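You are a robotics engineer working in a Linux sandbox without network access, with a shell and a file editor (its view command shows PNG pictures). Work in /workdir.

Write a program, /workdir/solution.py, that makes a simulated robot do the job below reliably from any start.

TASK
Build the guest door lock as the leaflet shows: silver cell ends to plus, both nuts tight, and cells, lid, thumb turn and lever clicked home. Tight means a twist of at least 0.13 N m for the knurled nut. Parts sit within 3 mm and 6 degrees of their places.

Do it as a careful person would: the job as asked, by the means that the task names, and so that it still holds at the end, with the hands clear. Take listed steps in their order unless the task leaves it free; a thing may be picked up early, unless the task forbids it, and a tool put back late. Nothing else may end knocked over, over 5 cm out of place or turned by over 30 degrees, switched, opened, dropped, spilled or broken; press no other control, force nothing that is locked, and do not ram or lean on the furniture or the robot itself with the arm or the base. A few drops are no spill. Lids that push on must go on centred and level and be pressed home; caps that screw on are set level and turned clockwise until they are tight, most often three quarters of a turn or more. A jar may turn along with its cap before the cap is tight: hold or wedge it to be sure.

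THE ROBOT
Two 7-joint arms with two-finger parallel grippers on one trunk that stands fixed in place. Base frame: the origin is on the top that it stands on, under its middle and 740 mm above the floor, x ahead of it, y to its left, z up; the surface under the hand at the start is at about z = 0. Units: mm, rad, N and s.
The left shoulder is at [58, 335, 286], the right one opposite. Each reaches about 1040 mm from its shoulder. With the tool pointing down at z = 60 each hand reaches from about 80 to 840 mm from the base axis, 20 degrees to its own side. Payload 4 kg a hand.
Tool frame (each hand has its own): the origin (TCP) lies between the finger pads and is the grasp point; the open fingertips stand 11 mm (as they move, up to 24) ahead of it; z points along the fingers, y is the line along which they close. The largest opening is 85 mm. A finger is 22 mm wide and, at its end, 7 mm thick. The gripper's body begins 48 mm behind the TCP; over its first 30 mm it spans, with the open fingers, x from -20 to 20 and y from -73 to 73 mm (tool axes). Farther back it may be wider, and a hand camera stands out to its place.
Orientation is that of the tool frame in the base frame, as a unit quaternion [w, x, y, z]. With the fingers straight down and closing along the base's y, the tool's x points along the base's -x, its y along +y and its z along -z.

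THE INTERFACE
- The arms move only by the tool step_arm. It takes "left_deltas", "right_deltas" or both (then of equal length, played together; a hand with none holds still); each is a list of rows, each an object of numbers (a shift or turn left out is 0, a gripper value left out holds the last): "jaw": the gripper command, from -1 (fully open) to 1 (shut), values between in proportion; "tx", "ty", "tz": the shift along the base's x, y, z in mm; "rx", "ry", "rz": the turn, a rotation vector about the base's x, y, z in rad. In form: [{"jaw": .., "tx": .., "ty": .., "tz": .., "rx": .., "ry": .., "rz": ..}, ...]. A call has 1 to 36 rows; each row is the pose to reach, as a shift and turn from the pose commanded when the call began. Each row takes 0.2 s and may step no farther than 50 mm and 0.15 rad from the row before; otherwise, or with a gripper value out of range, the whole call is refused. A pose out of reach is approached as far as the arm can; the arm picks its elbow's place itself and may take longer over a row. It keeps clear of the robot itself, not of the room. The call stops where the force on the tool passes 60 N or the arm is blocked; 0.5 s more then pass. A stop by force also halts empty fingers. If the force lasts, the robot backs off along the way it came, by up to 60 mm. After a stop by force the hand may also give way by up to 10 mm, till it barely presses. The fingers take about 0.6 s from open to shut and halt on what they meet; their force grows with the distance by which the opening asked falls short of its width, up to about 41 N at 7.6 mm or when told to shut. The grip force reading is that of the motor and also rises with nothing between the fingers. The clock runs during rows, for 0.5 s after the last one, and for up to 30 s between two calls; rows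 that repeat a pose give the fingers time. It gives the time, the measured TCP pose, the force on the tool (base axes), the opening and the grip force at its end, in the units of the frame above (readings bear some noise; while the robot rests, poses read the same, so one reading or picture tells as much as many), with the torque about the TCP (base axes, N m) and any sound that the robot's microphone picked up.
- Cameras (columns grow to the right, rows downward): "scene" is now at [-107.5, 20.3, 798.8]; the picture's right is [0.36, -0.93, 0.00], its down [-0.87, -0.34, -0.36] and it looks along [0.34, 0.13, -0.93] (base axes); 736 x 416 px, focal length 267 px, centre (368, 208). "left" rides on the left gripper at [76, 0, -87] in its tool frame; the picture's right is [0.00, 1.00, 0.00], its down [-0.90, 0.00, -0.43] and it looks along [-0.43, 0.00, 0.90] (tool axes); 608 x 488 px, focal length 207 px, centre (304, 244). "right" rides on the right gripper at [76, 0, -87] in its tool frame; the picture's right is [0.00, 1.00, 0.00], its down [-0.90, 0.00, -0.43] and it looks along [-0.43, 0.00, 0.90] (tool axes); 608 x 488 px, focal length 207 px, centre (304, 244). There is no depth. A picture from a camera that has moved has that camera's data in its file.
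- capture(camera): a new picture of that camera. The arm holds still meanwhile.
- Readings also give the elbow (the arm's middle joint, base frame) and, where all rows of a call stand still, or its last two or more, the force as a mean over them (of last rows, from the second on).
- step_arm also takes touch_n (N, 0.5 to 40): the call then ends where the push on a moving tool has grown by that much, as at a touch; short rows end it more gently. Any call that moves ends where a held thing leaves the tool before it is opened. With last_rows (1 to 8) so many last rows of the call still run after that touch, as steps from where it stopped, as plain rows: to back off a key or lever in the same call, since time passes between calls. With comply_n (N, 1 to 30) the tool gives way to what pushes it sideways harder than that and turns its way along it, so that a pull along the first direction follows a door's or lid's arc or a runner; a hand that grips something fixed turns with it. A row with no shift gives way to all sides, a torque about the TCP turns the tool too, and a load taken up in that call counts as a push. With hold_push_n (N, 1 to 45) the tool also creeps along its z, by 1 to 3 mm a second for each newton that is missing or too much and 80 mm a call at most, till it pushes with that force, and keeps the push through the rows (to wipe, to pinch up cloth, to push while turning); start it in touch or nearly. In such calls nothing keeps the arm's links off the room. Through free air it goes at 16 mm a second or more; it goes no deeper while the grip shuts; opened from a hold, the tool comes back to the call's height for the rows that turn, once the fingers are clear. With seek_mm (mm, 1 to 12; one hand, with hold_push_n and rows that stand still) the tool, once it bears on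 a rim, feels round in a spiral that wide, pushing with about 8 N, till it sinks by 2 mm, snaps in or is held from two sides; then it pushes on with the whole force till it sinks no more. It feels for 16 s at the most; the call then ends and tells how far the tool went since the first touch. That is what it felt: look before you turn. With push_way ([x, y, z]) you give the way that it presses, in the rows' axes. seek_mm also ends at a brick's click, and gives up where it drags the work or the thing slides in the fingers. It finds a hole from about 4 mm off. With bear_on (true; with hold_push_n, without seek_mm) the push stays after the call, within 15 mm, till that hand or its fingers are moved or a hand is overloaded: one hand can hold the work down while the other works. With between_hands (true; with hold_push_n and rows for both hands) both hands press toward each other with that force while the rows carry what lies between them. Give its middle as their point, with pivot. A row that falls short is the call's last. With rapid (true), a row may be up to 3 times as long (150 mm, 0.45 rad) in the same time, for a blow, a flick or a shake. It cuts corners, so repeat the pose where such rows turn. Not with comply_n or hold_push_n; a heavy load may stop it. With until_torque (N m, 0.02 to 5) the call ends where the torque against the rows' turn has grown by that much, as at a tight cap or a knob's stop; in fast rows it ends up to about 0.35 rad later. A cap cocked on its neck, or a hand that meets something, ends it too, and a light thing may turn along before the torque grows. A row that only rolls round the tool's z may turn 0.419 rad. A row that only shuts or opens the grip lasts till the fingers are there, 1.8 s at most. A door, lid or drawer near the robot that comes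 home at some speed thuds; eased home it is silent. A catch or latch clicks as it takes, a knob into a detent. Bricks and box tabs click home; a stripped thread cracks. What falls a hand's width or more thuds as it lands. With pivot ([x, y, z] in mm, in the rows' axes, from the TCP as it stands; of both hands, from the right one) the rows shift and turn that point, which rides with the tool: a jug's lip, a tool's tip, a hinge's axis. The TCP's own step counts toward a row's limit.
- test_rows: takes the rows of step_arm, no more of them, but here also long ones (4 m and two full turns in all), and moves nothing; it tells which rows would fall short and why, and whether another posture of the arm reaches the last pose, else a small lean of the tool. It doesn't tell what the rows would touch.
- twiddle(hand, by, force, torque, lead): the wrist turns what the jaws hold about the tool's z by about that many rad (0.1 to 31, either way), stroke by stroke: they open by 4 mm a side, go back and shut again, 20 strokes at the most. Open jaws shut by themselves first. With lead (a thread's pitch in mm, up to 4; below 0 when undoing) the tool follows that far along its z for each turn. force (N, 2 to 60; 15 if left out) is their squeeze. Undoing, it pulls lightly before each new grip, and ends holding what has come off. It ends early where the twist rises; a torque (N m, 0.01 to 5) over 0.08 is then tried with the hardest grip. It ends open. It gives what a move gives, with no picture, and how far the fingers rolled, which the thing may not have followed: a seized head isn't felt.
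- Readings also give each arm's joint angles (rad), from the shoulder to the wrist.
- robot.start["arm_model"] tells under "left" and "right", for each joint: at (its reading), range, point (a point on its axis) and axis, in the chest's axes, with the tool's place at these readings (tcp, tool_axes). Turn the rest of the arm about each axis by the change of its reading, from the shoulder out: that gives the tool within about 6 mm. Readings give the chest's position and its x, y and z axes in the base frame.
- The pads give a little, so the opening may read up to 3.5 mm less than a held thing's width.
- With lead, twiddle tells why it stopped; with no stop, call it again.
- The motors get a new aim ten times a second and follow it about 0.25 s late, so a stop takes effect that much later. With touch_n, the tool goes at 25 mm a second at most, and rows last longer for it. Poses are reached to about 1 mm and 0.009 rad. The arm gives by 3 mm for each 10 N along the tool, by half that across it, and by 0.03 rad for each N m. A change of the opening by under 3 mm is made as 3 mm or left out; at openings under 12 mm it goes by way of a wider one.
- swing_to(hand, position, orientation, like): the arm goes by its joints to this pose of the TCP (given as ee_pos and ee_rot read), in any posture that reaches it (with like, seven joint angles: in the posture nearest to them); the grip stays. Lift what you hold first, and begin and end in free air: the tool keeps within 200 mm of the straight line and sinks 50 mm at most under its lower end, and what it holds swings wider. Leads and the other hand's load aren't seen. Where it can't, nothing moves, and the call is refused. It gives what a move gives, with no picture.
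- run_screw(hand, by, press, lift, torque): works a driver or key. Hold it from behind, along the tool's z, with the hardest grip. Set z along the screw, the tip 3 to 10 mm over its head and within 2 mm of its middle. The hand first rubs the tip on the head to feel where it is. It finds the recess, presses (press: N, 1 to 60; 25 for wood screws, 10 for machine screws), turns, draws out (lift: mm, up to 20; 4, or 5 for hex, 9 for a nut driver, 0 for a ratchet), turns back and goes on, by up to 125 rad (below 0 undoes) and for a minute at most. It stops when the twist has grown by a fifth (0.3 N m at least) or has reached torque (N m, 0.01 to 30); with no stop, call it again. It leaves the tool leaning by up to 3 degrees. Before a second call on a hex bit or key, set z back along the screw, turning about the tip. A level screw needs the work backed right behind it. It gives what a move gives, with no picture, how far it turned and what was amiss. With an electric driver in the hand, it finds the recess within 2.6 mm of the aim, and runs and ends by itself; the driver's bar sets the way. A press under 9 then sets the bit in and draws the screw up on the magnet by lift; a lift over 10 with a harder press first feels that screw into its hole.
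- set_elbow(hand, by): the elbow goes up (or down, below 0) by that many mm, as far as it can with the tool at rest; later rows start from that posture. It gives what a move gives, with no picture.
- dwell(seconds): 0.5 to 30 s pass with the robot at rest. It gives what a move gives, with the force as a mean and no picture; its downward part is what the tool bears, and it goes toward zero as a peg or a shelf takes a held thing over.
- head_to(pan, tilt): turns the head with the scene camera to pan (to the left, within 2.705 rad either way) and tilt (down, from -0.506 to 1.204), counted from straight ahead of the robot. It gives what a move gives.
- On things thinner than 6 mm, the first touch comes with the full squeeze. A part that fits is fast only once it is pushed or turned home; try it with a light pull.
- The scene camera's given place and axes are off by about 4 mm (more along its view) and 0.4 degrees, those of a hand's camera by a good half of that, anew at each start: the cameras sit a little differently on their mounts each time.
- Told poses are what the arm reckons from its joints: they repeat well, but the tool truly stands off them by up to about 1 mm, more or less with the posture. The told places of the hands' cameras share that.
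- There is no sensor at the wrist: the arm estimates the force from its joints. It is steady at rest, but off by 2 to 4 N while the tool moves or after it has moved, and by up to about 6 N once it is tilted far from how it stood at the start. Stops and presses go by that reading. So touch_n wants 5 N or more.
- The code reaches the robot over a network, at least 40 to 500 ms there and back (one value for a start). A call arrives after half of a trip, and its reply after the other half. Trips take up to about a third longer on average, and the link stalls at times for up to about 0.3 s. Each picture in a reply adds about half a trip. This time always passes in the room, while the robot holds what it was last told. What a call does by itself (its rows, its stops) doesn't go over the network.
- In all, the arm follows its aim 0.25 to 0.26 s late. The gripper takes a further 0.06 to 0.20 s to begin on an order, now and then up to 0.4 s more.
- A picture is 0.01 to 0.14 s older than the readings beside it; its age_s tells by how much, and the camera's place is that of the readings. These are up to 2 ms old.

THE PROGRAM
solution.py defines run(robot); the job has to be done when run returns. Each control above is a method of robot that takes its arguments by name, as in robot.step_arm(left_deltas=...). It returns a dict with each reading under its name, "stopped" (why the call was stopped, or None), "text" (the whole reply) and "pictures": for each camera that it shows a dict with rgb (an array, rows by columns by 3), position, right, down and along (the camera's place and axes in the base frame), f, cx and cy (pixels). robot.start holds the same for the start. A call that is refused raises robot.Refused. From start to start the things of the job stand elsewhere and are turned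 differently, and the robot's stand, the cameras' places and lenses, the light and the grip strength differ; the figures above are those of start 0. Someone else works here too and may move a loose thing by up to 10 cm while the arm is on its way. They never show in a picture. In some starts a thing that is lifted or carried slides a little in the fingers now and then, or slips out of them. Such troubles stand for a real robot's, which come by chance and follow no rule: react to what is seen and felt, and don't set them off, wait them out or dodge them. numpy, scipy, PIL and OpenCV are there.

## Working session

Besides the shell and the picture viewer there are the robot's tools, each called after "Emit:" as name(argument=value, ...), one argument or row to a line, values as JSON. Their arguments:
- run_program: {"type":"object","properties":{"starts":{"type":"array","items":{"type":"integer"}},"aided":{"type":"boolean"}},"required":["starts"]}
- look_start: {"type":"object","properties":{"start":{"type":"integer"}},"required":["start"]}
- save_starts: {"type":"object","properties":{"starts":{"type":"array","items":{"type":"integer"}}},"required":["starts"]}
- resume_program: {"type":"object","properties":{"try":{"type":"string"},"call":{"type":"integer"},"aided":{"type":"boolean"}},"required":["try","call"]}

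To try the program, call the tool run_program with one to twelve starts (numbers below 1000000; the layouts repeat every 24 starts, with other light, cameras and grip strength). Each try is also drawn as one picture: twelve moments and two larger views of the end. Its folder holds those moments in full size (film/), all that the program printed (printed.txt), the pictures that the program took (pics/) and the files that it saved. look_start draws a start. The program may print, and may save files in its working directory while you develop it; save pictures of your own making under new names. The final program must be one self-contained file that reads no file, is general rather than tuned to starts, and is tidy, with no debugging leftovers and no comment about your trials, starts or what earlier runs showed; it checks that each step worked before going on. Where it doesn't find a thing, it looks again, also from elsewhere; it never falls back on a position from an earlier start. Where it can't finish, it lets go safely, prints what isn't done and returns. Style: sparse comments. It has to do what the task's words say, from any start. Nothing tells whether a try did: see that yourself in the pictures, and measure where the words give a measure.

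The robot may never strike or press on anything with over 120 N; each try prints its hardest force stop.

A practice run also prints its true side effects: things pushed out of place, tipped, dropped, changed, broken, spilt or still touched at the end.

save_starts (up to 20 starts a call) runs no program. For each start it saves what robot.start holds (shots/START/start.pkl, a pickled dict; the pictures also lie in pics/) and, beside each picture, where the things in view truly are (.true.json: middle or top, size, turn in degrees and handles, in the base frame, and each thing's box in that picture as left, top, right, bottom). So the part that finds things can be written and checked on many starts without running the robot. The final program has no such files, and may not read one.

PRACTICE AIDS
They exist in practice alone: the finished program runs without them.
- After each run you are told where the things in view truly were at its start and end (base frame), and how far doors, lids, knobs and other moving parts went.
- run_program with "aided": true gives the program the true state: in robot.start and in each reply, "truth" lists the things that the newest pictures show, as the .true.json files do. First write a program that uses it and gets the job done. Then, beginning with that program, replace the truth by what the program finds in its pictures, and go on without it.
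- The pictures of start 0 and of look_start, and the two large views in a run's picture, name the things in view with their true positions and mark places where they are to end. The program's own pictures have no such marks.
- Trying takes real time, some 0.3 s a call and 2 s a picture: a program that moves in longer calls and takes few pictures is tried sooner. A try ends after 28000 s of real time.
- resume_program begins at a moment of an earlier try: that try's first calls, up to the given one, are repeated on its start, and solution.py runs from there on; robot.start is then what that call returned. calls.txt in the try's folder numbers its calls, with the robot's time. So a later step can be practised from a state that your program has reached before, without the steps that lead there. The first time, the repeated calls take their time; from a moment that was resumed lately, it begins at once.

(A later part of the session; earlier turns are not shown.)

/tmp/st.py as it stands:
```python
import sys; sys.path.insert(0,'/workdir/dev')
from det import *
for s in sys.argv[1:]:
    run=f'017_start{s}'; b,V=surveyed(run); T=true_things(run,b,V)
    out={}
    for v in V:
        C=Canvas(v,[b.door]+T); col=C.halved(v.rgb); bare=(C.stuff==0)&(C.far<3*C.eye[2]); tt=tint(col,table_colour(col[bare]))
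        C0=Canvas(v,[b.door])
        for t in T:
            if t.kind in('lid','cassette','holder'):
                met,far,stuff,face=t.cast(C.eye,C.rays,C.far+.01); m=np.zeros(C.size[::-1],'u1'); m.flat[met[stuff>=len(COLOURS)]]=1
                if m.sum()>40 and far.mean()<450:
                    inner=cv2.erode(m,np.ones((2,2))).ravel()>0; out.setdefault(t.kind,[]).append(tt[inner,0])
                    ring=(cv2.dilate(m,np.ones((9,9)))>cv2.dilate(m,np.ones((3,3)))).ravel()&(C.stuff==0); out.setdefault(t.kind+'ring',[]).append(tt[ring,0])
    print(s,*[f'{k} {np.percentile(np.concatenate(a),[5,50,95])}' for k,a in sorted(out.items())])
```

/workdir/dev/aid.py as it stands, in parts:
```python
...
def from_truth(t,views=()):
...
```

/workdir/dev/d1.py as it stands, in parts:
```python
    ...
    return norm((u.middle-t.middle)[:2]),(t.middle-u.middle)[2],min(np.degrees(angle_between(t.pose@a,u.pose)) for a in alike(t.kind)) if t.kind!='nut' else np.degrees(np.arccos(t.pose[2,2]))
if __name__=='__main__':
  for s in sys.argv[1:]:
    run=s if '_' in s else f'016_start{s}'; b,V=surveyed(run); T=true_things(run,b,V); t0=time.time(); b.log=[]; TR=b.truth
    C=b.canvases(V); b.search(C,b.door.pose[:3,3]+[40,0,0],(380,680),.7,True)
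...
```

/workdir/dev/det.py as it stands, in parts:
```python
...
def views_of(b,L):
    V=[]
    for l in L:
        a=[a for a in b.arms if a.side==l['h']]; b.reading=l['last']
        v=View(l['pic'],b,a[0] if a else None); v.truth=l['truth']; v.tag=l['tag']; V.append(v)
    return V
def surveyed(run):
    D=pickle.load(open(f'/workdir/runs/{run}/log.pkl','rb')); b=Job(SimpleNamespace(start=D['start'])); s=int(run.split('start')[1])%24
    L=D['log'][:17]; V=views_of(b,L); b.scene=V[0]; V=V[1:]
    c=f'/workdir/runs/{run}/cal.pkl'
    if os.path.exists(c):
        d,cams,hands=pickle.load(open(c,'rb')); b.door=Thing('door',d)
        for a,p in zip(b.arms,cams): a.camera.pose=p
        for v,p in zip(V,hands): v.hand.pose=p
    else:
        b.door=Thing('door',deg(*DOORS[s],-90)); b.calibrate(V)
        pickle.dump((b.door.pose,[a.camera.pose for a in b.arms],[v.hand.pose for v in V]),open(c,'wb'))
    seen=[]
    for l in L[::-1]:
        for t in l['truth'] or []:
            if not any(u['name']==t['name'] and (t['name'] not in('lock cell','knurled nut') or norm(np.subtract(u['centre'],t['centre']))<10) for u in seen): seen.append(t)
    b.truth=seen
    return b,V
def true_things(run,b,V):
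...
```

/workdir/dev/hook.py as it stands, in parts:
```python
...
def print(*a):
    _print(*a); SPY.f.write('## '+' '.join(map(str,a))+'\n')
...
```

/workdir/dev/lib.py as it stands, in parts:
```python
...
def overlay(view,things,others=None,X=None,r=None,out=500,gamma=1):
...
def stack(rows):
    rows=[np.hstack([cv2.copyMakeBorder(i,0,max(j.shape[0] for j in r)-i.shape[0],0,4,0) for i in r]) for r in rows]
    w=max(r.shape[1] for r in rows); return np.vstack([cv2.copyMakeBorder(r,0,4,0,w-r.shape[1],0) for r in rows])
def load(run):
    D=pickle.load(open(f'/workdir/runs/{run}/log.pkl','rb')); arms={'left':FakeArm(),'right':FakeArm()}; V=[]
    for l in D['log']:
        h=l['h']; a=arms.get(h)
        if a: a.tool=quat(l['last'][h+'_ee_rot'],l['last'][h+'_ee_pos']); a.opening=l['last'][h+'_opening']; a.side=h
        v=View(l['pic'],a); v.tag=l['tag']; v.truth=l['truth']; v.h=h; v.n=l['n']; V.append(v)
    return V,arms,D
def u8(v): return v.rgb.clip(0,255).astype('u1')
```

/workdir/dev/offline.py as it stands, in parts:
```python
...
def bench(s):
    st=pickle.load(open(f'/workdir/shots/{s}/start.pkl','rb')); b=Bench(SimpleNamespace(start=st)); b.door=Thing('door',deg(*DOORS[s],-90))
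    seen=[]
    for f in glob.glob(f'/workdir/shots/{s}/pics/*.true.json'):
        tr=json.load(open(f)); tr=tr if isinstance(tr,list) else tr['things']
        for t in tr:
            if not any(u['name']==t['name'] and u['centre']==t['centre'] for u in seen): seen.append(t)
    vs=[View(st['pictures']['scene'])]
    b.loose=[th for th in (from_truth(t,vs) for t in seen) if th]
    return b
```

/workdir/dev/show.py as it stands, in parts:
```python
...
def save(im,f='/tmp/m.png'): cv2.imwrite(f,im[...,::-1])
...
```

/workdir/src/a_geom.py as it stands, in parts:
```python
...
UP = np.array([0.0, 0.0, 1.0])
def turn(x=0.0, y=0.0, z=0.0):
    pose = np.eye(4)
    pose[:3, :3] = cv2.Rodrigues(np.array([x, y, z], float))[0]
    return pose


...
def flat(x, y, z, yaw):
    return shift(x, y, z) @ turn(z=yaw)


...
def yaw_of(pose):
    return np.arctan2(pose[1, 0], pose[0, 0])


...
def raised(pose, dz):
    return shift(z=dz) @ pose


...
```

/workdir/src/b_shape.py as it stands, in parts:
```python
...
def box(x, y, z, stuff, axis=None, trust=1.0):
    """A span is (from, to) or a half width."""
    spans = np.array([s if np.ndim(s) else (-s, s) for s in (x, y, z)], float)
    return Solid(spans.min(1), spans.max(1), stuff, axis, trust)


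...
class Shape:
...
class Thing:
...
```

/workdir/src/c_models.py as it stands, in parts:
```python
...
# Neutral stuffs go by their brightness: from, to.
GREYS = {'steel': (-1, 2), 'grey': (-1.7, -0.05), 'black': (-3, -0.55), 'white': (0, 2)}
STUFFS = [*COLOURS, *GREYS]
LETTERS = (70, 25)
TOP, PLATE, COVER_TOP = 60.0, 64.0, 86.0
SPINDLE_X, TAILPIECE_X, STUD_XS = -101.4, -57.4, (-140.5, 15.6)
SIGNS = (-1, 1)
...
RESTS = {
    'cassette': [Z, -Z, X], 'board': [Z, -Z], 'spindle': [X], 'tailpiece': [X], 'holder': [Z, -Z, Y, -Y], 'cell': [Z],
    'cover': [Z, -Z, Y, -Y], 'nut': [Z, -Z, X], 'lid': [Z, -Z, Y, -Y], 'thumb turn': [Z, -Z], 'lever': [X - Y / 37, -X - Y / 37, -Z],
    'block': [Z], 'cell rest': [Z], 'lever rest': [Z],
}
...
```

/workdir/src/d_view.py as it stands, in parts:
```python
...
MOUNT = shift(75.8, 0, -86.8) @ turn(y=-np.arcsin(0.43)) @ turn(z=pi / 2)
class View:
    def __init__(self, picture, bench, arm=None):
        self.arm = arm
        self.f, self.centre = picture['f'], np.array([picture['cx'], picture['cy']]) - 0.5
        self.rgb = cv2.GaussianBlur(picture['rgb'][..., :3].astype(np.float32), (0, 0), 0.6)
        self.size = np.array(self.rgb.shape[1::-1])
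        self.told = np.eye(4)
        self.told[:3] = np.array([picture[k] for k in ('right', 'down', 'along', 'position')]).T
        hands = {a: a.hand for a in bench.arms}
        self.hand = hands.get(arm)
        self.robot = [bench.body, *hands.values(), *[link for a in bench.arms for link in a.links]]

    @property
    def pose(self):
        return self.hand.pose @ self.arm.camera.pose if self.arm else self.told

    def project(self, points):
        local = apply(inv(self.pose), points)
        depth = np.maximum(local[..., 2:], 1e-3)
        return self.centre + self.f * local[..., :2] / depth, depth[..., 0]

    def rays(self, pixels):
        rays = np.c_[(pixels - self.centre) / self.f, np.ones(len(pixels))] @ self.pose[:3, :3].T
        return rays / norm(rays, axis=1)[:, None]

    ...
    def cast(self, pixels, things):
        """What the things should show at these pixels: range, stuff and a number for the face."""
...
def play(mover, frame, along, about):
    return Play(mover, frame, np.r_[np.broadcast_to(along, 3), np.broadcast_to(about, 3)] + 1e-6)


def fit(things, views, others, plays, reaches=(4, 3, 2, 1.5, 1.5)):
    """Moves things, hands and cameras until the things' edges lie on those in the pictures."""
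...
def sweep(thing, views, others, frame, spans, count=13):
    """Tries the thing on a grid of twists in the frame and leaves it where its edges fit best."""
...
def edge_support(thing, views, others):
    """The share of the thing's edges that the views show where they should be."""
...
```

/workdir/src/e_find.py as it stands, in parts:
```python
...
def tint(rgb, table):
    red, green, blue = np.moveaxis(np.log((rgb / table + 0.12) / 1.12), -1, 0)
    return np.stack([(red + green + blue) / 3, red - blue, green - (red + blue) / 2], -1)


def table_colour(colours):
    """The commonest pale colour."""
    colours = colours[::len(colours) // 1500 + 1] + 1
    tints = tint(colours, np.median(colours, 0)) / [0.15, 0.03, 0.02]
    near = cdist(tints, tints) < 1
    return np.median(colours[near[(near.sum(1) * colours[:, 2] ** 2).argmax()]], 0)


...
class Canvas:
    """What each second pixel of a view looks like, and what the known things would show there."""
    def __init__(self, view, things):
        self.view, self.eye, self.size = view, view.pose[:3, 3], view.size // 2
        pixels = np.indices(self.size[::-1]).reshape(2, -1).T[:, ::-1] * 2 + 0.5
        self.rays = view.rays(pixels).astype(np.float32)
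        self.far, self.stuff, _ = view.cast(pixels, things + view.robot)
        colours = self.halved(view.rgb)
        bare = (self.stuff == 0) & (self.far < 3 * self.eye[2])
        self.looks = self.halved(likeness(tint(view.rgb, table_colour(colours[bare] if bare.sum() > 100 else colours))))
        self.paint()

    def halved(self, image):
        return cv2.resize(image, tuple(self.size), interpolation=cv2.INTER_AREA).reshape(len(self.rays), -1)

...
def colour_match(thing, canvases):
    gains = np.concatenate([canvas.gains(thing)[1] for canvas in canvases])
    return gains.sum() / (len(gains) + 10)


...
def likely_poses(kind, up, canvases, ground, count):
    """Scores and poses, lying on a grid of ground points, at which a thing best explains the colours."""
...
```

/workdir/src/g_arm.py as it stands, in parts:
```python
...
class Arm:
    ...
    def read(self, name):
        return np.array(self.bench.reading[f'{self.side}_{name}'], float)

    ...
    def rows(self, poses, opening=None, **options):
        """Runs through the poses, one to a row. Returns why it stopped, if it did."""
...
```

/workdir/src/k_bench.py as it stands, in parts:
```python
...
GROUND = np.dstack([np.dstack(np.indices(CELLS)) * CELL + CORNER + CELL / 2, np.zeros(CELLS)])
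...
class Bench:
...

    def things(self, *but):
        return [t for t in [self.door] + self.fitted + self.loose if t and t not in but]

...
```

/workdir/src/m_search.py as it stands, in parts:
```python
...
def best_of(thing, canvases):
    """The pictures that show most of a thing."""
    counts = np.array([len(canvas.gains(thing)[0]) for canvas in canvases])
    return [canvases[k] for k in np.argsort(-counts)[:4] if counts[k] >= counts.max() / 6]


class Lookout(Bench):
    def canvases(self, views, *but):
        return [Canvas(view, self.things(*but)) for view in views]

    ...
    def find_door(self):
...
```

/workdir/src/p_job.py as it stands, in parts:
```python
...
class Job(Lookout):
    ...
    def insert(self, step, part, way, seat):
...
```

```bash
cd /workdir; for s in 48 51 54 56 57 58 59; do echo $s $(grep -c capture runs/017_start$s/trace.txt) $(grep -c 'capture scene' runs/017_start$s/trace.txt); done; cd dev; export OMP_NUM_THREADS=1 OPENBLAS_NUM_THREADS=1; ./p <<'EOF'
from det import *
ims=[]
for s in (51,54):
    D=pickle.load(open(f'/workdir/runs/017_start{s}/log.pkl','rb')); b=Job(SimpleNamespace(start=D['start']))
    b.reading=D['log'][0]['last']; view=View(D['log'][0]['pic'],b); canvases=b.canvases([view])
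    for (sc, pose), flip in itertools.product(likely_poses('door', Z, canvases, GROUND + 25 * UP, 2), (0, pi)):
        door = Thing('door', raised(pose, -25) @ turn(z=flip)); p0=door.pose[:2,3].copy()
        sweep(door, [view], [], door.pose, (20, 20, 0, 0, 0, 0.08))
        fit([door], [view], [], [play(door, door.pose, (10, 10, 0.1), (0, 0, 0.1))])
        print(s,sc,p0,np.degrees(yaw_of(pose)),door.pose[:2,3],np.degrees(yaw_of(door.pose)),colour_match(door, canvases), edge_support(door, [view], []))
    L=canvases[0].looks.reshape(*canvases[0].size[::-1],-1)
    ims.append([u8(view),cv2.resize(np.uint8(255*L[...,[1,0,7]].clip(0,1)),tuple(view.size))])
save(stack(ims))
EOF
```

```text
48 17 1
51 18 2
54 18 2
56 17 1
57 17 1
58 17 1
59 17 1
51 0.006740858 [ 237.5 -962.5] 0.0 [ 255.16 -976.67] 0.3775505509552203 -0.2942321 0.18900410564825523
51 0.006740858 [ 237.5 -962.5] 0.0 [ 256.19 -984.32] -178.3978936971492 -0.20039067 0.24174239059488906
51 0.005882087 [  92.5 -962.5] 0.0 [  80.29 -976.8 ] 3.822210204238255 -0.37526107 0.2506367719204971
51 0.005882087 [  92.5 -962.5] 0.0 [  72.74 -986.58] -179.91747945207769 -0.2712009 0.15644423270847893
54 1.7763569e-16 [ 426.6  -939.63] 124.97285813800016 [ 454.45 -944.56] 120.38919577695815 0.0 0.0
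54 1.7763569e-16 [ 426.6  -939.63] 124.97285813800016 [ 398.74 -934.71] -59.61080422304186 0.0 0.0
54 1.731948e-16 [  531.43 -1049.4 ] 128.26161756268436 [  559.51 -1052.72] 123.67795520164235 0.0 0.0
54 1.731948e-16 [  531.43 -1049.4 ] 128.26161756268436 [  503.34 -1046.08] -56.32204479835767 0.0 0.0
```

View /tmp/m.png

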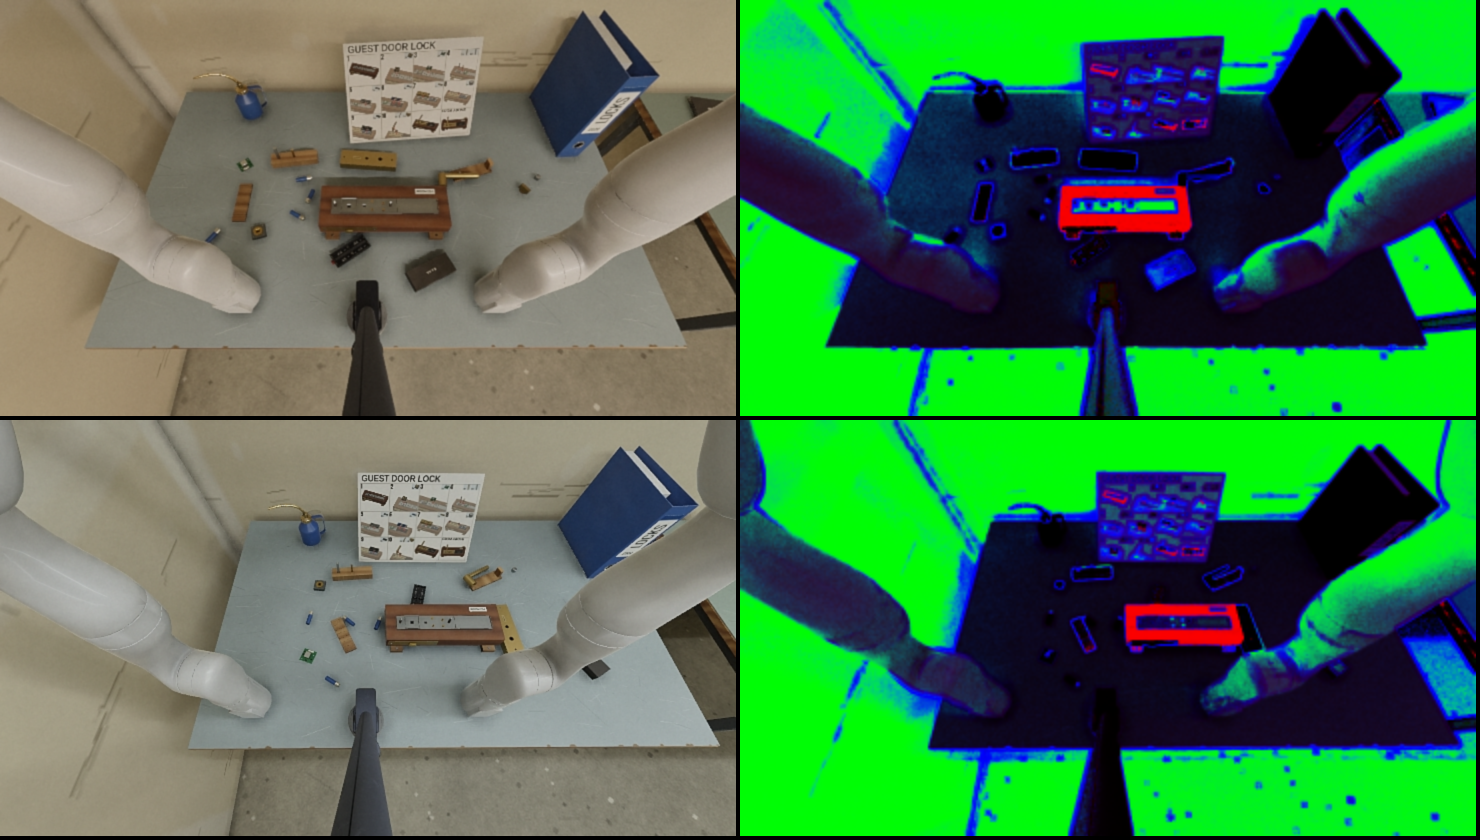

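```bash
cd /workdir; python3 - <<'EOF'
s=open('src/e_find.py').read()
s=s.replace('''        bare = (self.stuff == 0) & (self.far < 3 * self.eye[2])
''','''        off = np.abs(self.eye + self.rays * self.far[:, None] - view.bench.middle)
        bare = (self.stuff == 0) & (self.far < 3 * self.eye[2]) & (off[:, :2] < WORK_AREA).all(1)
''')
open('src/e_find.py','w').write(s)
s=open('src/d_view.py').read()
s=s.replace("        self.arm = arm\n        self.f,","        self.bench, self.arm = bench, arm\n        self.f,")
open('src/d_view.py','w').write(s)
s=open('src/c_models.py').read()
s=s.replace("LETTERS = (70, 25)\n","LETTERS = (70, 25)\nWORK_AREA = (350, 600)\n")
open('src/c_models.py','w').write(s)
s=open('src/k_bench.py').read()
s=s.replace('''    def things(self, *but):''','''    @property
    def middle(self):
        return self.door.pose[:3, 3] if self.door else np.array([300.0, 0, 0])

    def things(self, *but):''')
open('src/k_bench.py','w').write(s)
s=open('dev/det.py').read()
s=s.replace("L=D['log'][:17]; V=views_of(b,L)","L=D['log'][:1]+[l for l in D['log'][:18] if l['h']!='scene'][:16]; V=views_of(b,L)")
open('dev/det.py','w').write(s)
EOF
cd dev; export OMP_NUM_THREADS=1 OPENBLAS_NUM_THREADS=1; (python3 /tmp/st.py 51 52 53 & python3 /tmp/st.py 54 56 57 58 59; wait) | grep -v ^door
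./p <<'EOF'
from det import *
for s in (51,54,58):
    b,V=surveyed(f'017_start{s}'); b.door=None; b.overview=lambda pan:b.scene; b.find_door(); print(s,b.door.pose[:2,3])
    for v in V:
        C=Canvas(v,[b.door]); col=C.halved(v.rgb); off=np.abs(C.eye + C.rays * C.far[:, None] - b.middle); bare=(C.stuff==0)&(C.far<3*C.eye[2])&(off[:,:2]<WORK_AREA).all(1)
        print(v.arm.side[0],tint(table_colour(col[bare]),128),end=' ')
    print()
EOF
```

```text
51 cassette [-1.14 -0.67 -0.35] cassettering [-0.6  -0.17  0.08] holder [-1.93 -1.15 -0.52] holderring [-1.35 -0.18 -0.04] lid [-1.73 -0.68 -0.09] lidring [-1.09 -0.14  0.21]
52 cassette [-1.56 -0.7  -0.43] cassettering [-1.39 -0.77 -0.06] holder [-1.72 -1.24 -0.56] holderring [-0.47 -0.15  0.  ] lid [-1.71 -0.87 -0.34] lidring [-0.75 -0.31  0.07]
53 cassette [-1.12 -0.66 -0.11] cassettering [-0.57 -0.13  0.04] holder [-1.83 -1.14 -0.48] holderring [-1.07 -0.15  0.04] lid [-1.65 -0.87 -0.22] lidring [-0.67 -0.14  0.19]
54 cassette [-0.95 -0.54 -0.01] cassettering [-0.24 -0.06  0.03] holder [-1.55 -1.12 -0.46] holderring [-0.46 -0.14  0.02] lid [-1.36 -0.62 -0.35] lidring [-0.36 -0.09  0.09]
56 cassette [-1.04 -0.5  -0.26] cassettering [-0.25 -0.08  0.04] holder [-1.5  -1.12 -0.49] holderring [-0.28 -0.11  0.  ] lid [-1.57 -0.48 -0.38] lidring [-0.3  -0.09  0.03]
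57 cassette [-0.94 -0.39 -0.11] cassettering [-0.3  -0.09  0.06] holder [-1.51 -1.06 -0.42] holderring [-0.34 -0.15  0.06] lid [-1.38 -0.51 -0.43] lidring [-0.31 -0.12  0.02]
58 cassette [-1.03 -0.56 -0.07] cassettering [-0.27 -0.07  0.06] holder [-1.7  -1.16 -0.5 ] holderring [-0.33 -0.11  0.03] lid [-1.58 -0.69 -0.39] lidring [-0.39 -0.13  0.08]
59 cassette [-0.98 -0.53 -0.2 ] cassettering [-0.24 -0.1   0.01] holder [-1.52 -1.21 -0.56] holderring [-0.36 -0.17 -0.07] lid [-1.45 -0.62 -0.34] lidring [-0.38 -0.15  0.09]
51 [287.18 -47.49]
r [0.07 0.07 0.03] r [0.17 0.07 0.03] r [-0.02  0.08  0.03] r [-0.14  0.07  0.03] r [-0.08  0.08  0.03] r [0.01 0.07 0.03] r [0.02 0.08 0.03] r [-0.04  0.07  0.03] l [0.11 0.09 0.02] l [-0.08  0.11  0.04] l [-0.13  0.11  0.04] l [-0.15  0.13  0.05] l [-0.14  0.13  0.05] l [-0.    0.1   0.03] l [-0.07  0.1   0.04] l [-0.12  0.11  0.04] 
54 [ 302.09 -240.58]
r [ 0.28 -0.04  0.02] r [ 0.1  -0.04  0.03] r [ 0.19 -0.04  0.02] r [ 0.09 -0.04  0.03] r [ 0.28 -0.04  0.03] r [ 0.16 -0.04  0.03] r [ 0.06 -0.04  0.03] r [ 0.09 -0.04  0.03] r [ 0.09 -0.04  0.03] r [ 0.05 -0.04  0.03] r [ 0.17 -0.04  0.03] l [ 0.19 -0.07  0.03] l [ 0.2  -0.07  0.03] l [ 0.11 -0.06  0.03] l [ 0.15 -0.07  0.03] l [ 0.17 -0.07  0.03] 
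58 [ 292.24 -353.09]
r [ 0.28 -0.02  0.01] r [ 0.15 -0.02  0.02] r [ 0.2  -0.02  0.01] r [ 0.13 -0.01  0.02] r [ 0.24 -0.02  0.01] r [ 0.15 -0.01  0.02] r [ 0.13 -0.01  0.02] r [ 0.21 -0.02  0.02] r [ 0.17 -0.01  0.02] l [ 0.06 -0.02  0.04] l [ 0.03 -0.02  0.04] l [ 0.09 -0.01  0.04] l [ 0.08 -0.02  0.04] l [ 0.   -0.02  0.04] l [-0.02 -0.02  0.04] l [ 0.1  -0.01  0.04] 
```

```bash
cd /workdir; sed -i "s/'grey': (-1.7, -0.05)/'grey': (-1.9, -0.27)/" src/c_models.py; cd dev; sed -i "s/run=s if '_' in s else f'016_start{s}'/run=s if '_' in s else f'016_start{s}' if int(s)<48 else f'017_start{s}'/" d1.py; export OMP_NUM_THREADS=1 OPENBLAS_NUM_THREADS=1; (python3 d1.py 48 49 50 51 52 53 > /tmp/a.txt & python3 d1.py 54 56 57 58 59 >/tmp/b.txt; wait); cat /tmp/a.txt /tmp/b.txt
```

```text
== 48 17s missing [] rounds 16
  false [(0.62, 'nut', 388), (0.59, 'cell', 878), (0.49, 'nut', 121)]
== 49 17s missing [] rounds 18
  lid        q0.82 (0.61 0.41 0.20) err 14.6 0.4 180
  false [(0.58, 'cell', 825), (0.48, 'nut', 710), (0.42, 'cell', 887)]
== 50 20s missing ['cassette'] rounds 20
  lid        q0.80 (0.68 0.28 0.16) err 8.8 0.6 171
  ? cassette ['q0.00 (0.00 0.00 0.00) e368', 'q0.00 (0.00 0.00 0.00) e107', 'q0.00 (0.00 0.00 0.00) e140']
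  false [(0.52, 'nut', 392), (0.45, 'nut', 184), (0.45, 'cell', 694)]
== 51 26s missing ['lid', 'lever', 'lever rest'] rounds 23
  ? lever rest ['q0.46 (0.69 0.32 0.55) e0']
  ? lever ['q0.54 (0.64 0.37 0.47) e1', 'q0.15 (0.50 0.20 0.55) e30']
  ? lid ['q0.43 (0.49 0.20 0.26) e26']
  false [(0.52, 'thumb turn', 416), (0.5, 'cell', 841), (0.38, 'cell', 915)]
== 52 28s missing ['cassette', 'lever', 'lever rest', 'cell', 'cell'] rounds 25
  thumb turn q0.75 (0.83 0.46 0.54) err 190.0 0.6 40
  ? cassette ['q0.42 (0.16 0.27 0.01) e522', 'q0.36 (0.70 0.44 0.78) e0', 'q0.08 (0.45 0.12 0.49) e119']
  ? lever ['q0.48 (0.65 0.42 0.53) e1', 'q0.42 (0.61 0.38 0.57) e1', 'q-0.25 (0.05 0.24 0.54) e9']
  ? lever rest ['q0.51 (0.69 0.30 0.48) e4']
  ? cell ['q0.52 (0.64 0.28 0.40) e858', 'q0.15 (0.68 0.16 0.70) e877', 'q0.07 (0.59 0.18 0.70) e920']
  false [(0.58, 'thumb turn', 255), (0.57, 'nut', 220), (0.52, 'cell', 858)]
== 53 35s missing ['holder', 'cell', 'nut'] rounds 22
  lid        q0.79 (0.60 0.29 0.10) err 787.2 0.5 100
  ? holder ['q0.35 (0.71 0.12 0.48) e798', 'q0.35 (0.70 0.14 0.49) e778', 'q0.21 (0.27 0.13 0.20) e537']
  ? nut ['q0.56 (0.65 0.28 0.36) e157', 'q0.47 (0.40 0.18 0.12) e137', 'q0.02 (0.59 0.05 0.62) e238']
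  ? cell ['q0.54 (0.72 0.25 0.43) e1038', 'q0.15 (0.75 0.13 0.73) e1053', 'q-0.22 (0.77 0.01 0.99) e1125']
  false [(0.56, 'nut', 157), (0.56, 'nut', 157), (0.56, 'nut', 157)]
== 54 23s missing [] rounds 19
  lid        q0.89 (0.68 0.42 0.20) err 14.6 -0.2 180
  lever      q0.88 (0.80 0.45 0.37) err 2.4 -4.2 6
  false [(0.6, 'thumb turn', 262), (0.57, 'cell', 830), (0.57, 'cell', 830)]
== 56 17s missing [] rounds 17
  lid        q0.88 (0.57 0.45 0.14) err 6.7 0.3 0
  false [(0.65, 'nut', 537), (0.55, 'nut', 317), (0.54, 'cell rest', 63)]
== 57 19s missing [] rounds 19
  false [(0.6, 'nut', 815), (0.6, 'cell', 948), (0.54, 'nut', 626)]
== 58 20s missing [] rounds 19
  lever      q0.89 (0.68 0.42 0.20) err 2.5 2.5 9
  false [(0.55, 'cell', 826), (0.42, 'nut', 306), (0.42, 'cell', 896)]
== 59 19s missing ['cell'] rounds 19
  ? cell ['q0.66 (0.70 0.32 0.37) e680', 'q0.09 (0.59 0.19 0.69) e762', 'q0.09 (0.67 0.11 0.68) e702']
  false [(0.66, 'cell', 680), (0.66, 'cell', 680), (0.66, 'cell', 680)]
```

```bash
cd /workdir/dev; export OMP_NUM_THREADS=1 OPENBLAS_NUM_THREADS=1; cat >> det.py <<'EOF'
PAL=np.array([[200,230,255],[160,40,20],[230,140,60],[230,220,0],[0,200,0],[0,60,255],[255,0,0],[120,120,120],[-40,-40,-40],[-80,-80,-80],[100,100,100]],float)
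def lookim(C): return cv2.resize(np.uint8((C.looks@PAL).clip(0,255).reshape(*C.size[::-1],3)),tuple(C.view.size),interpolation=0)
def crop(view,im,X,r,out=240):
    uv,z=view.project(X); k=out/(2*r*view.f/z)
    return cv2.warpAffine(im,np.array([[k,0,out/2-k*uv[0]],[0,k,out/2-k*uv[1]]]),(out,out),flags=cv2.INTER_LINEAR)
def peek(s,kinds,n=3,found=False):
    run=f'016_start{s}' if s<48 else f'017_start{s}'; b,V=surveyed(run); T=true_things(run,b,V); C=b.canvases(V); R=[]
    F=[Thing(k,p) for k,p in pickle.load(open(f'/tmp/found_{s}.pkl','rb'))]
    for kind in kinds:
        kind,i=(kind,0) if isinstance(kind,str) else kind
        t=[u for u in T if u.kind==kind][i]; row=[]; r=t.shape.radius*1.3+20
        for c in best_of(t,C)[:n]: row+=[overlay(c.view,[u for u in F if u.kind==kind] if found else [],F,t.middle,r,240),crop(c.view,lookim(c),t.middle,r)]
        R.append(row)
    return R
EOF
./p <<'EOF'
from det import *
save(stack(peek(52,['cassette','lever'])+peek(53,['holder'])+peek(51,['lid'])+peek(49,['lid'],found=True)))
EOF
```

```text
(no output)
```

View /tmp/m.png

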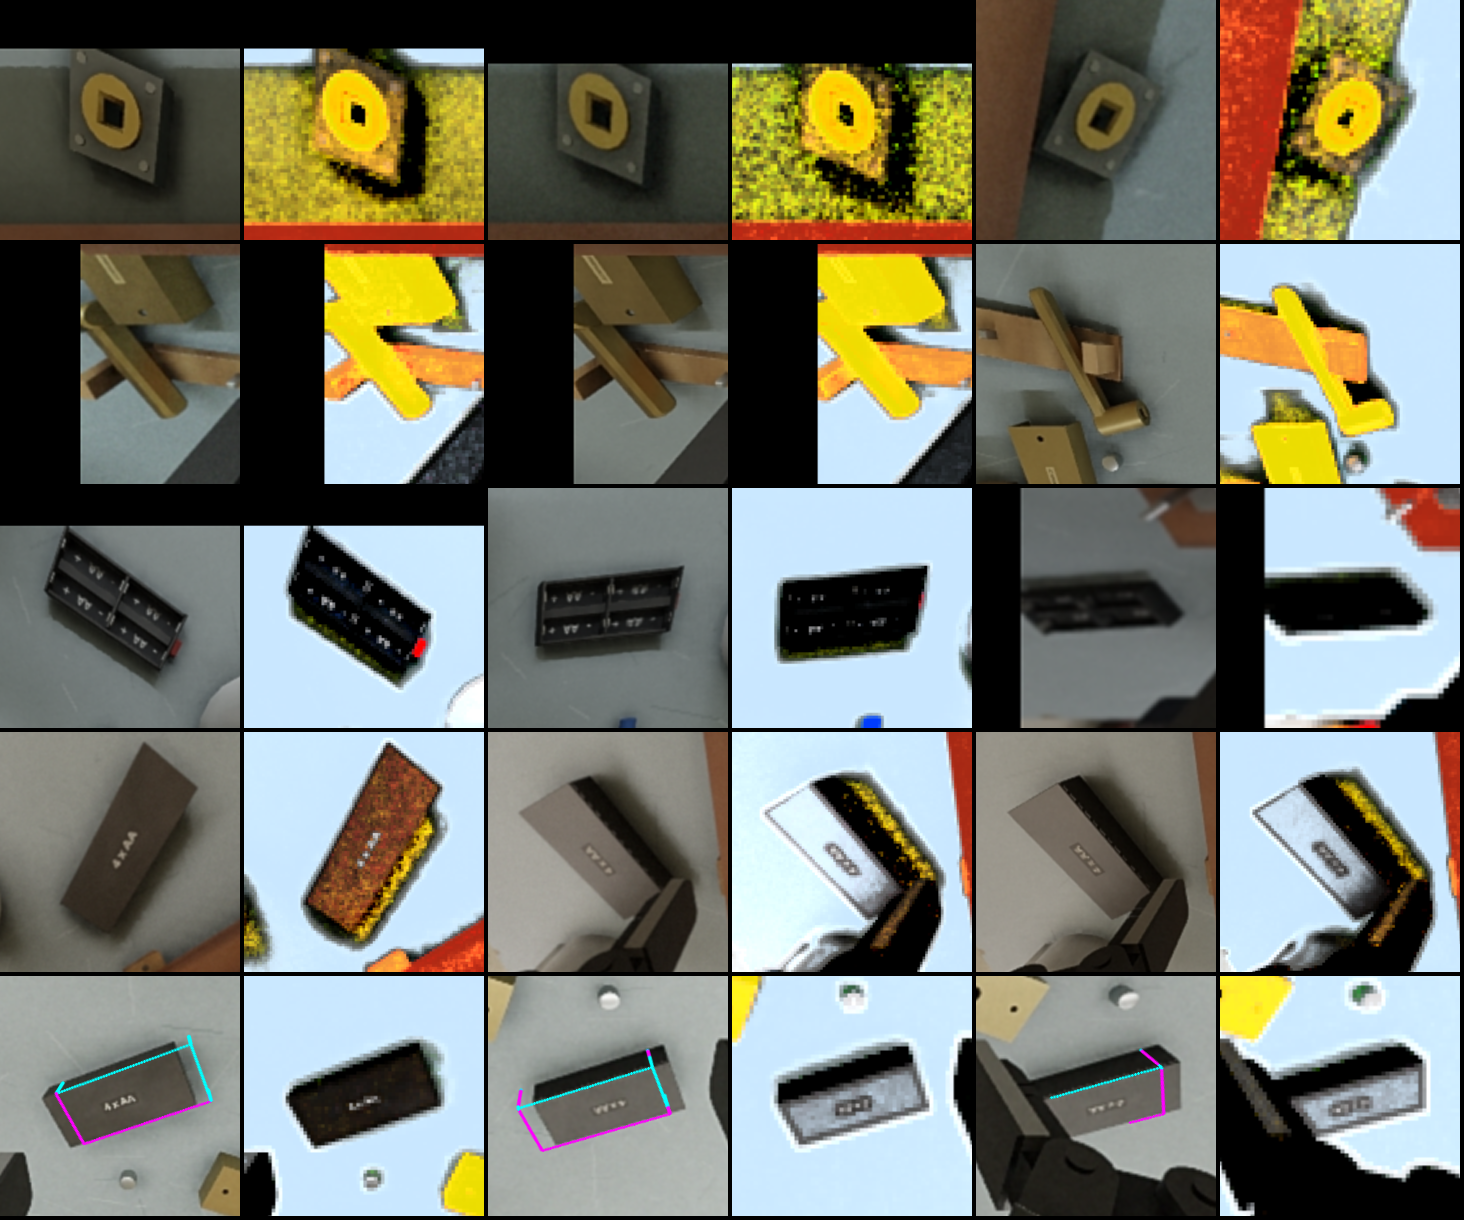

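```bash
cd /workdir/dev; export OMP_NUM_THREADS=1 OPENBLAS_NUM_THREADS=1; cat >> det.py <<'EOF'
def run_of(s): return s if '_' in str(s) else f'016_start{s}' if int(s)<48 else f'017_start{s}'
ALLS=[*range(24,36),48,49,50,51,52,53,54,56,57,58,59]
EOF
cat > px.py <<'EOF'
import sys; sys.path.insert(0,'/workdir/dev')
from det import *
KINDS=['table','door']+list(RESTS)
for s in sys.argv[1:]:
    run=run_of(s); b,V=surveyed(run); T=[b.door]+true_things(run,b,V); rows=[]
    for vi,v in enumerate(V):
        C=Canvas(v,[]); kind=np.where(C.stuff>0,-1,0); col=C.halved(v.rgb)
        for t in T:
            met,far,stuff,face=t.cast(C.eye,C.rays,C.far); C.far[met],C.stuff[met],kind[met]=far,stuff,KINDS.index(t.kind)
        P=C.eye+C.rays*C.far[:,None]; off=np.abs(P-b.middle)
        area=(C.far<520)&(off[:,1]<560)&(P[:,0]>-20)&(P[:,0]<490)
        bare=(C.stuff==0)&(C.far<3*C.eye[2])&(off[:,:2]<WORK_AREA).all(1)
        tt=tint(v.rgb,table_colour(col[bare]))
        rough=cv2.morphologyEx(cv2.GaussianBlur(tt[...,0],(0,0),1),cv2.MORPH_GRADIENT,np.ones((5,5)))
        lab=np.uint8(C.stuff+12*(kind+1)).reshape(C.size[::-1]); inner=cv2.morphologyEx(lab,cv2.MORPH_GRADIENT,np.ones((3,3))).ravel()==0
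        dist=cv2.distanceTransform(np.uint8(kind.reshape(lab.shape)<=0),cv2.DIST_L2,3).ravel(); rd=cv2.distanceTransform(np.uint8(kind.reshape(lab.shape)>=0),cv2.DIST_L2,3).ravel()
        ok=(kind>=0)&(C.far<520)&((kind>0)|area&(rd>4))
        ok&=np.random.rand(len(ok))<np.where(kind>1,1,np.where((kind==1)|(dist>12),.08,.4))
        rows.append(np.c_[C.halved(tt),C.halved(rough),C.stuff,kind,inner,dist,np.full(len(ok),vi)][ok].astype('f4'))
    np.save(f'/tmp/px_{s}.npy',np.vstack(rows))
EOF
(python3 px.py 24 25 26 27 28 29 30 31 32 33 34 35 & python3 px.py 48 49 50 51 52 53 54 56 57 58 59; wait) | grep -v ^door; ./p <<'EOF'
from det import *
KINDS=['table','door']+list(RESTS)
D={s:np.load(f'/tmp/px_{s}.npy') for s in ALLS}
A=np.vstack(list(D.values()))
def plot(m,name):
    a=A[m&(A[:,6]>0)]; ims=[]
    for i,j,ri,rj in((0,1,(-2.2,1),(-.8,1.2)),(1,2,(-.5,1.1),(-.2,.3))):
        h=np.histogram2d(a[:,j],a[:,i],(200,240),(rj,ri))[0][::-1]; im=cv2.applyColorMap(np.uint8(255*np.log1p(h)/np.log1p(h.max())),cv2.COLORMAP_INFERNO)[...,::-1].copy()
        x=int(-ri[0]/(ri[1]-ri[0])*240); y=int(rj[1]/(rj[1]-rj[0])*200); im[y]=im[y]//2+80; im[:,x]=im[:,x]//2+80
        cv2.putText(im,name,(3,12),0,.45,(255,255,255)); ims.append(im)
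    return ims
K=lambda k:A[:,5]==KINDS.index(k); S=lambda k:A[:,4]==STUFFS.index(k)
P=[plot(K('table'),'table'),plot(K('lid'),'lid'),plot(K('holder')&S('black'),'holder'),plot(K('cassette')&S('grey'),'cassette'),plot(K('nut'),'nut'),plot(K('cell')&S('steel'),'cell steel'),plot(K('door')&S('steel'),'plate'),plot(S('brass')&~K('door'),'brass'),plot(S('wood')&~K('door'),'wood'),plot(S('door'),'door'),plot(S('blue'),'blue'),plot(S('green'),'green')]
save(stack([sum(P[i:i+3],[]) for i in range(0,12,3)]))
EOF
```

```text
(no output)
```

View /tmp/m.png

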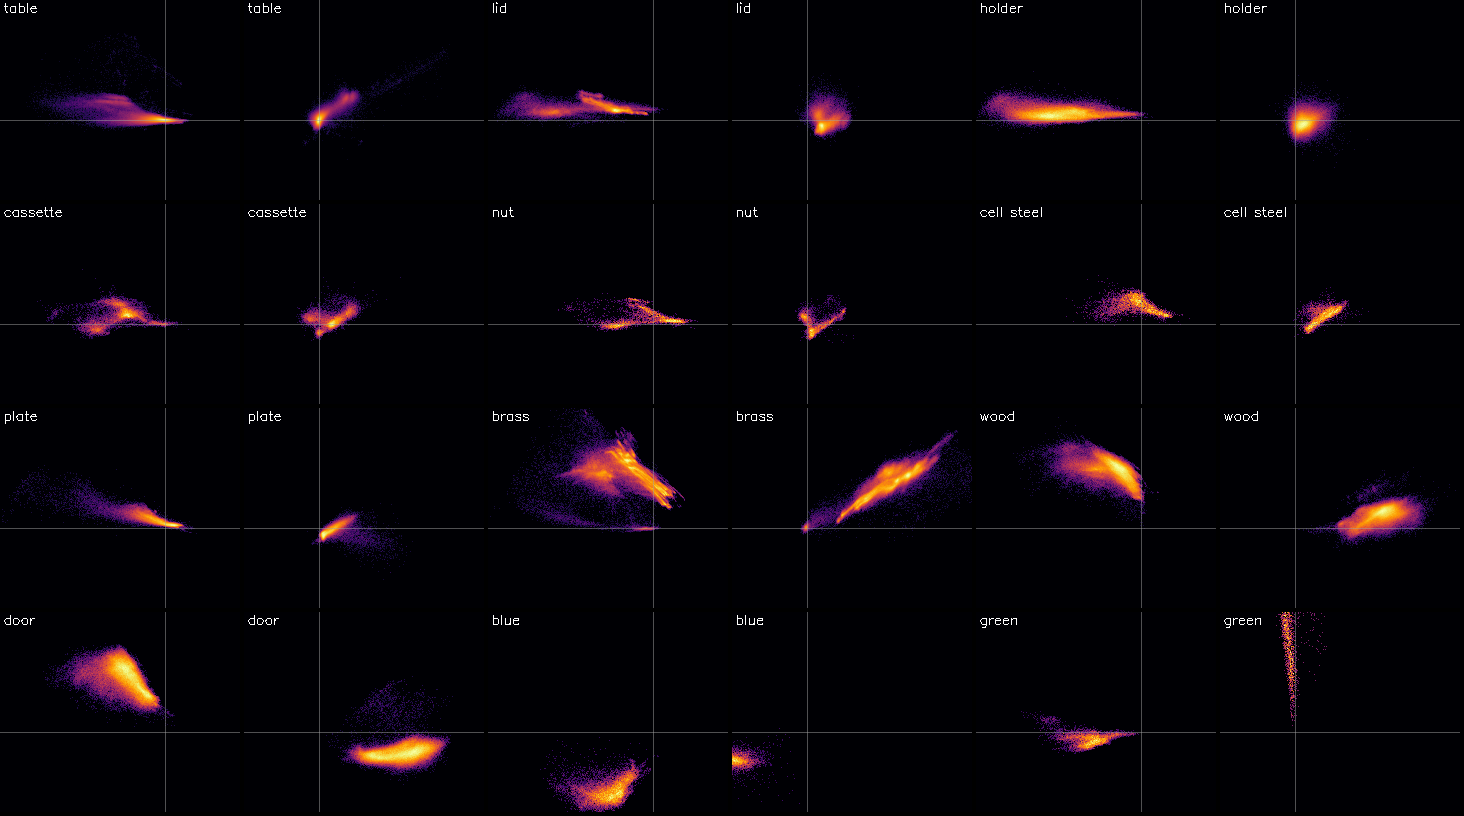

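Emit:
save_starts(
  starts=[72,73,74,75,76,77,78,79,80,81,82,83,96,97,98,99,100,101,102,103],
)

```text
shots/72: start.pkl, pics/000_scene.true.json, pics/000_right.true.json, pics/000_left.true.json
shots/73: start.pkl, pics/000_scene.true.json, pics/000_right.true.json, pics/000_left.true.json
shots/74: start.pkl, pics/000_scene.true.json, pics/000_right.true.json, pics/000_left.true.json
shots/75: start.pkl, pics/000_scene.true.json, pics/000_right.true.json, pics/000_left.true.json
shots/76: start.pkl, pics/000_scene.true.json, pics/000_right.true.json, pics/000_left.true.json
shots/77: start.pkl, pics/000_scene.true.json, pics/000_right.true.json, pics/000_left.true.json
shots/78: start.pkl, pics/000_scene.true.json, pics/000_right.true.json, pics/000_left.true.json
shots/79: start.pkl, pics/000_scene.true.json, pics/000_right.true.json, pics/000_left.true.json
shots/80: start.pkl, pics/000_scene.true.json, pics/000_right.true.json, pics/000_left.true.json
shots/81: start.pkl, pics/000_scene.true.json, pics/000_right.true.json, pics/000_left.true.json
shots/82: start.pkl, pics/000_scene.true.json, pics/000_right.true.json, pics/000_left.true.json
shots/83: start.pkl, pics/000_scene.true.json, pics/000_right.true.json, pics/000_left.true.json
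shots/96: start.pkl, pics/000_scene.true.json, pics/000_right.true.json, pics/000_left.true.json
shots/97: start.pkl, pics/000_scene.true.json, pics/000_right.true.json, pics/000_left.true.json
shots/98: start.pkl, pics/000_scene.true.json, pics/000_right.true.json, pics/000_left.true.json
shots/99: start.pkl, pics/000_scene.true.json, pics/000_right.true.json, pics/000_left.true.json
shots/100: start.pkl, pics/000_scene.true.json, pics/000_right.true.json, pics/000_left.true.json
shots/101: start.pkl, pics/000_scene.true.json, pics/000_right.true.json, pics/000_left.true.json
shots/102: start.pkl, pics/000_scene.true.json, pics/000_right.true.json, pics/000_left.true.json
shots/103: start.pkl, pics/000_scene.true.json, pics/000_right.true.json, pics/000_left.true.json
```

Emit:
save_starts(
  starts=[104,105,106,107,120,121,122,123,124,125,126,127,128,129,130,131,144,145,146,147],
)

```text
shots/104: start.pkl, pics/000_scene.true.json, pics/000_right.true.json, pics/000_left.true.json
shots/105: start.pkl, pics/000_scene.true.json, pics/000_right.true.json, pics/000_left.true.json
shots/106: start.pkl, pics/000_scene.true.json, pics/000_right.true.json, pics/000_left.true.json
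shots/107: start.pkl, pics/000_scene.true.json, pics/000_right.true.json, pics/000_left.true.json
shots/120: start.pkl, pics/000_scene.true.json, pics/000_right.true.json, pics/000_left.true.json
shots/121: start.pkl, pics/000_scene.true.json, pics/000_right.true.json, pics/000_left.true.json
shots/122: start.pkl, pics/000_scene.true.json, pics/000_right.true.json, pics/000_left.true.json
shots/123: start.pkl, pics/000_scene.true.json, pics/000_right.true.json, pics/000_left.true.json
shots/124: start.pkl, pics/000_scene.true.json, pics/000_right.true.json, pics/000_left.true.json
shots/125: start.pkl, pics/000_scene.true.json, pics/000_right.true.json, pics/000_left.true.json
shots/126: start.pkl, pics/000_scene.true.json, pics/000_right.true.json, pics/000_left.true.json
shots/127: start.pkl, pics/000_scene.true.json, pics/000_right.true.json, pics/000_left.true.json
shots/128: start.pkl, pics/000_scene.true.json, pics/000_right.true.json, pics/000_left.true.json
shots/129: start.pkl, pics/000_scene.true.json, pics/000_right.true.json, pics/000_left.true.json
shots/130: start.pkl, pics/000_scene.true.json, pics/000_right.true.json, pics/000_left.true.json
shots/131: start.pkl, pics/000_scene.true.json, pics/000_right.true.json, pics/000_left.true.json
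shots/144: start.pkl, pics/000_scene.true.json, pics/000_right.true.json, pics/000_left.true.json
shots/145: start.pkl, pics/000_scene.true.json, pics/000_right.true.json, pics/000_left.true.json
shots/146: start.pkl, pics/000_scene.true.json, pics/000_right.true.json, pics/000_left.true.json
shots/147: start.pkl, pics/000_scene.true.json, pics/000_right.true.json, pics/000_left.true.json
```

```bash
cd /workdir/dev; export OMP_NUM_THREADS=1 OPENBLAS_NUM_THREADS=1; cat > px.py <<'EOF'
import sys; sys.path.insert(0,'/workdir/dev')
from det import *
KINDS=['table','door']+list(RESTS)+['other']
def feats(tt):
    g=lambda a,s:cv2.GaussianBlur(a,(0,0),s); b=tt[...,0]
    rough=cv2.morphologyEx(b,cv2.MORPH_GRADIENT,np.ones((3,3)))
    return np.dstack([tt,g(tt,1.5),rough,g(rough,2),b-g(b,5),g(tt,5)[...,1:]])
def rows_of(b,v,T,leaf):
    C=Canvas(v,[]); kind=np.where(C.stuff>0,-1,0); col=C.halved(v.rgb)
    for t in T:
        met,far,stuff,face=t.cast(C.eye,C.rays,C.far); C.far[met],C.stuff[met],kind[met]=far,stuff,KINDS.index(t.kind)
    P=C.eye+C.rays*C.far[:,None]; off=np.abs(P-b.middle); dx=b.middle[0]
    bare=(C.stuff==0)&(C.far<3*C.eye[2])&(off[:,:2]<WORK_AREA).all(1)
    if bare.sum()<500: return np.zeros((0,15),'f4')
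    area=(off[:,1]<570)&(P[:,0]>-40)&(P[:,0]<dx+260)&(C.far<2.2*C.eye[2])
    lf=np.zeros(len(kind),bool)
    if leaf is not None:
        met=Thing('l',leaf.pose,Shape([box(225,(-110,110),(0,270),'white')])).cast(C.eye,C.rays,C.far)[0]; area[met]=False
        met=Thing('l',leaf.pose,Shape([box(185,(-50+k*20,90),(0,(k+1)*38),'white') for k in range(6)])).cast(C.eye,C.rays,C.far)[0]; lf[met]=True
    else: area&=P[:,0]<490
    other=(kind==0)&(lf|(P[:,0]>dx+540)|(P[:,1]-b.middle[1]>790)&(P[:,0]>0)|(P[:,0]<-200))&(C.rays[:,2]<-.1)&~area
    for t in T:
        if t.kind in('lever','lever rest') and LAY in(3,4,6,10):
            m=np.zeros(C.size[::-1],'u1'); m.flat[np.flatnonzero(kind==KINDS.index(t.kind))]=1; m=cv2.dilate(m,np.ones((11,11))).ravel()>0; kind[m]=-1
    kind[other&(kind==0)]=len(KINDS)-1; C.stuff[other]=STUFFS.index('white')
    tt=tint(col,table_colour(col[bare])).reshape(*C.size[::-1],3).astype('f4'); F=feats(tt).reshape(len(kind),-1)
    lab=np.uint8(C.stuff+12*(kind+1)).reshape(C.size[::-1]); inner=cv2.morphologyEx(lab,cv2.MORPH_GRADIENT,np.ones((3,3))).ravel()==0
    dist=cv2.distanceTransform(np.uint8(kind.reshape(lab.shape)<=0),cv2.DIST_L2,3).ravel(); rd=cv2.distanceTransform(np.uint8(kind.reshape(lab.shape)>=0),cv2.DIST_L2,3).ravel()
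    ok=(kind>0)&(C.far<(620 if v.arm else 1000))|(kind==0)&area&(rd>4)|other&(rd>4)
    keep=np.where(other,.01,np.where(kind>1,1,np.where((kind==1)|(dist>10),.06,.3)))
    ok&=np.random.rand(len(ok))<keep
    return np.c_[F,C.stuff,kind,inner,dist][ok].astype('f4')
if __name__=='__main__':
  for LAY in map(int,sys.argv[1:]):
    for s in [x for x in ALLS if x%24==LAY]:
        run=run_of(s); b,V=surveyed(run); T=[b.door]+true_things(run,b,V); leaf=[from_truth(t) for t in b.truth if t['name']=='leaflet']; leaf=leaf[0] if leaf else None
        np.save(f'/tmp/px_{s}.npy',np.vstack([rows_of(b,v,T,leaf) for v in V]))
    print(LAY,len(T),leaf is not None)
    for s in range(LAY+72,148,24):
        st=pickle.load(open(f'/workdir/shots/{s}/start.pkl','rb')); b=Job(SimpleNamespace(start=st)); b.door=T[0]; R=[]
        for a in b.arms:
            v=View(st['pictures'][a.side],b,a); fit(T+[v.hand],[v],[],[play(a.camera,MOUNT,(2,2,3),.004)],(5,4,3,2,1.5,1.5)); R.append(rows_of(b,v,T,leaf))
        np.save(f'/tmp/px_{s}.npy',np.vstack(R)); print(s,[len(r) for r in R],end='; ')
EOF
(python3 px.py 0 1 2 3 4 5 & python3 px.py 6 7 8 9 10 11; wait) 2>&1 | tail -20
```

```text
6 19 True
78 [4689, 5857]; 102 [5150, 6733]; 126 [5160, 4879]; 7 19 True
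79 [6091, 9861]; 103 [6357, 10478]; 127 [6374, 7370]; 8 19 False
80 [5716, 6887]; 104 [5209, 5448]; 128 [5346, 6686]; 9 19 True
81 [5506, 8470]; 105 [5949, 8869]; 129 [6145, 10547]; 10 19 True
82 [4928, 8993]; 106 [6411, 5548]; 130 [5136, 5888]; 11 19 True
83 [6011, 5925]; 107 [5706, 5810]; 131 [5612, 5781]; 0 19 False
72 [4403, 9675]; 96 [5297, 8282]; 120 [4728, 8747]; 144 [5205, 9310]; 1 19 True
73 [6162, 9162]; 97 [6187, 8243]; 121 [4891, 8958]; 145 [5042, 9104]; 2 19 True
74 [5335, 5249]; 98 [5326, 8276]; 122 [5278, 5408]; 146 [5164, 7944]; 3 19 True
75 [5525, 7901]; 99 [6248, 8118]; 123 [7084, 8717]; 147 [4598, 8987]; 4 19 True
76 [6349, 9120]; 100 [5357, 7876]; 124 [5715, 7171]; 5 19 False
77 [5475, 10047]; 101 [4980, 7996]; 125 [5534, 8865]; 
```

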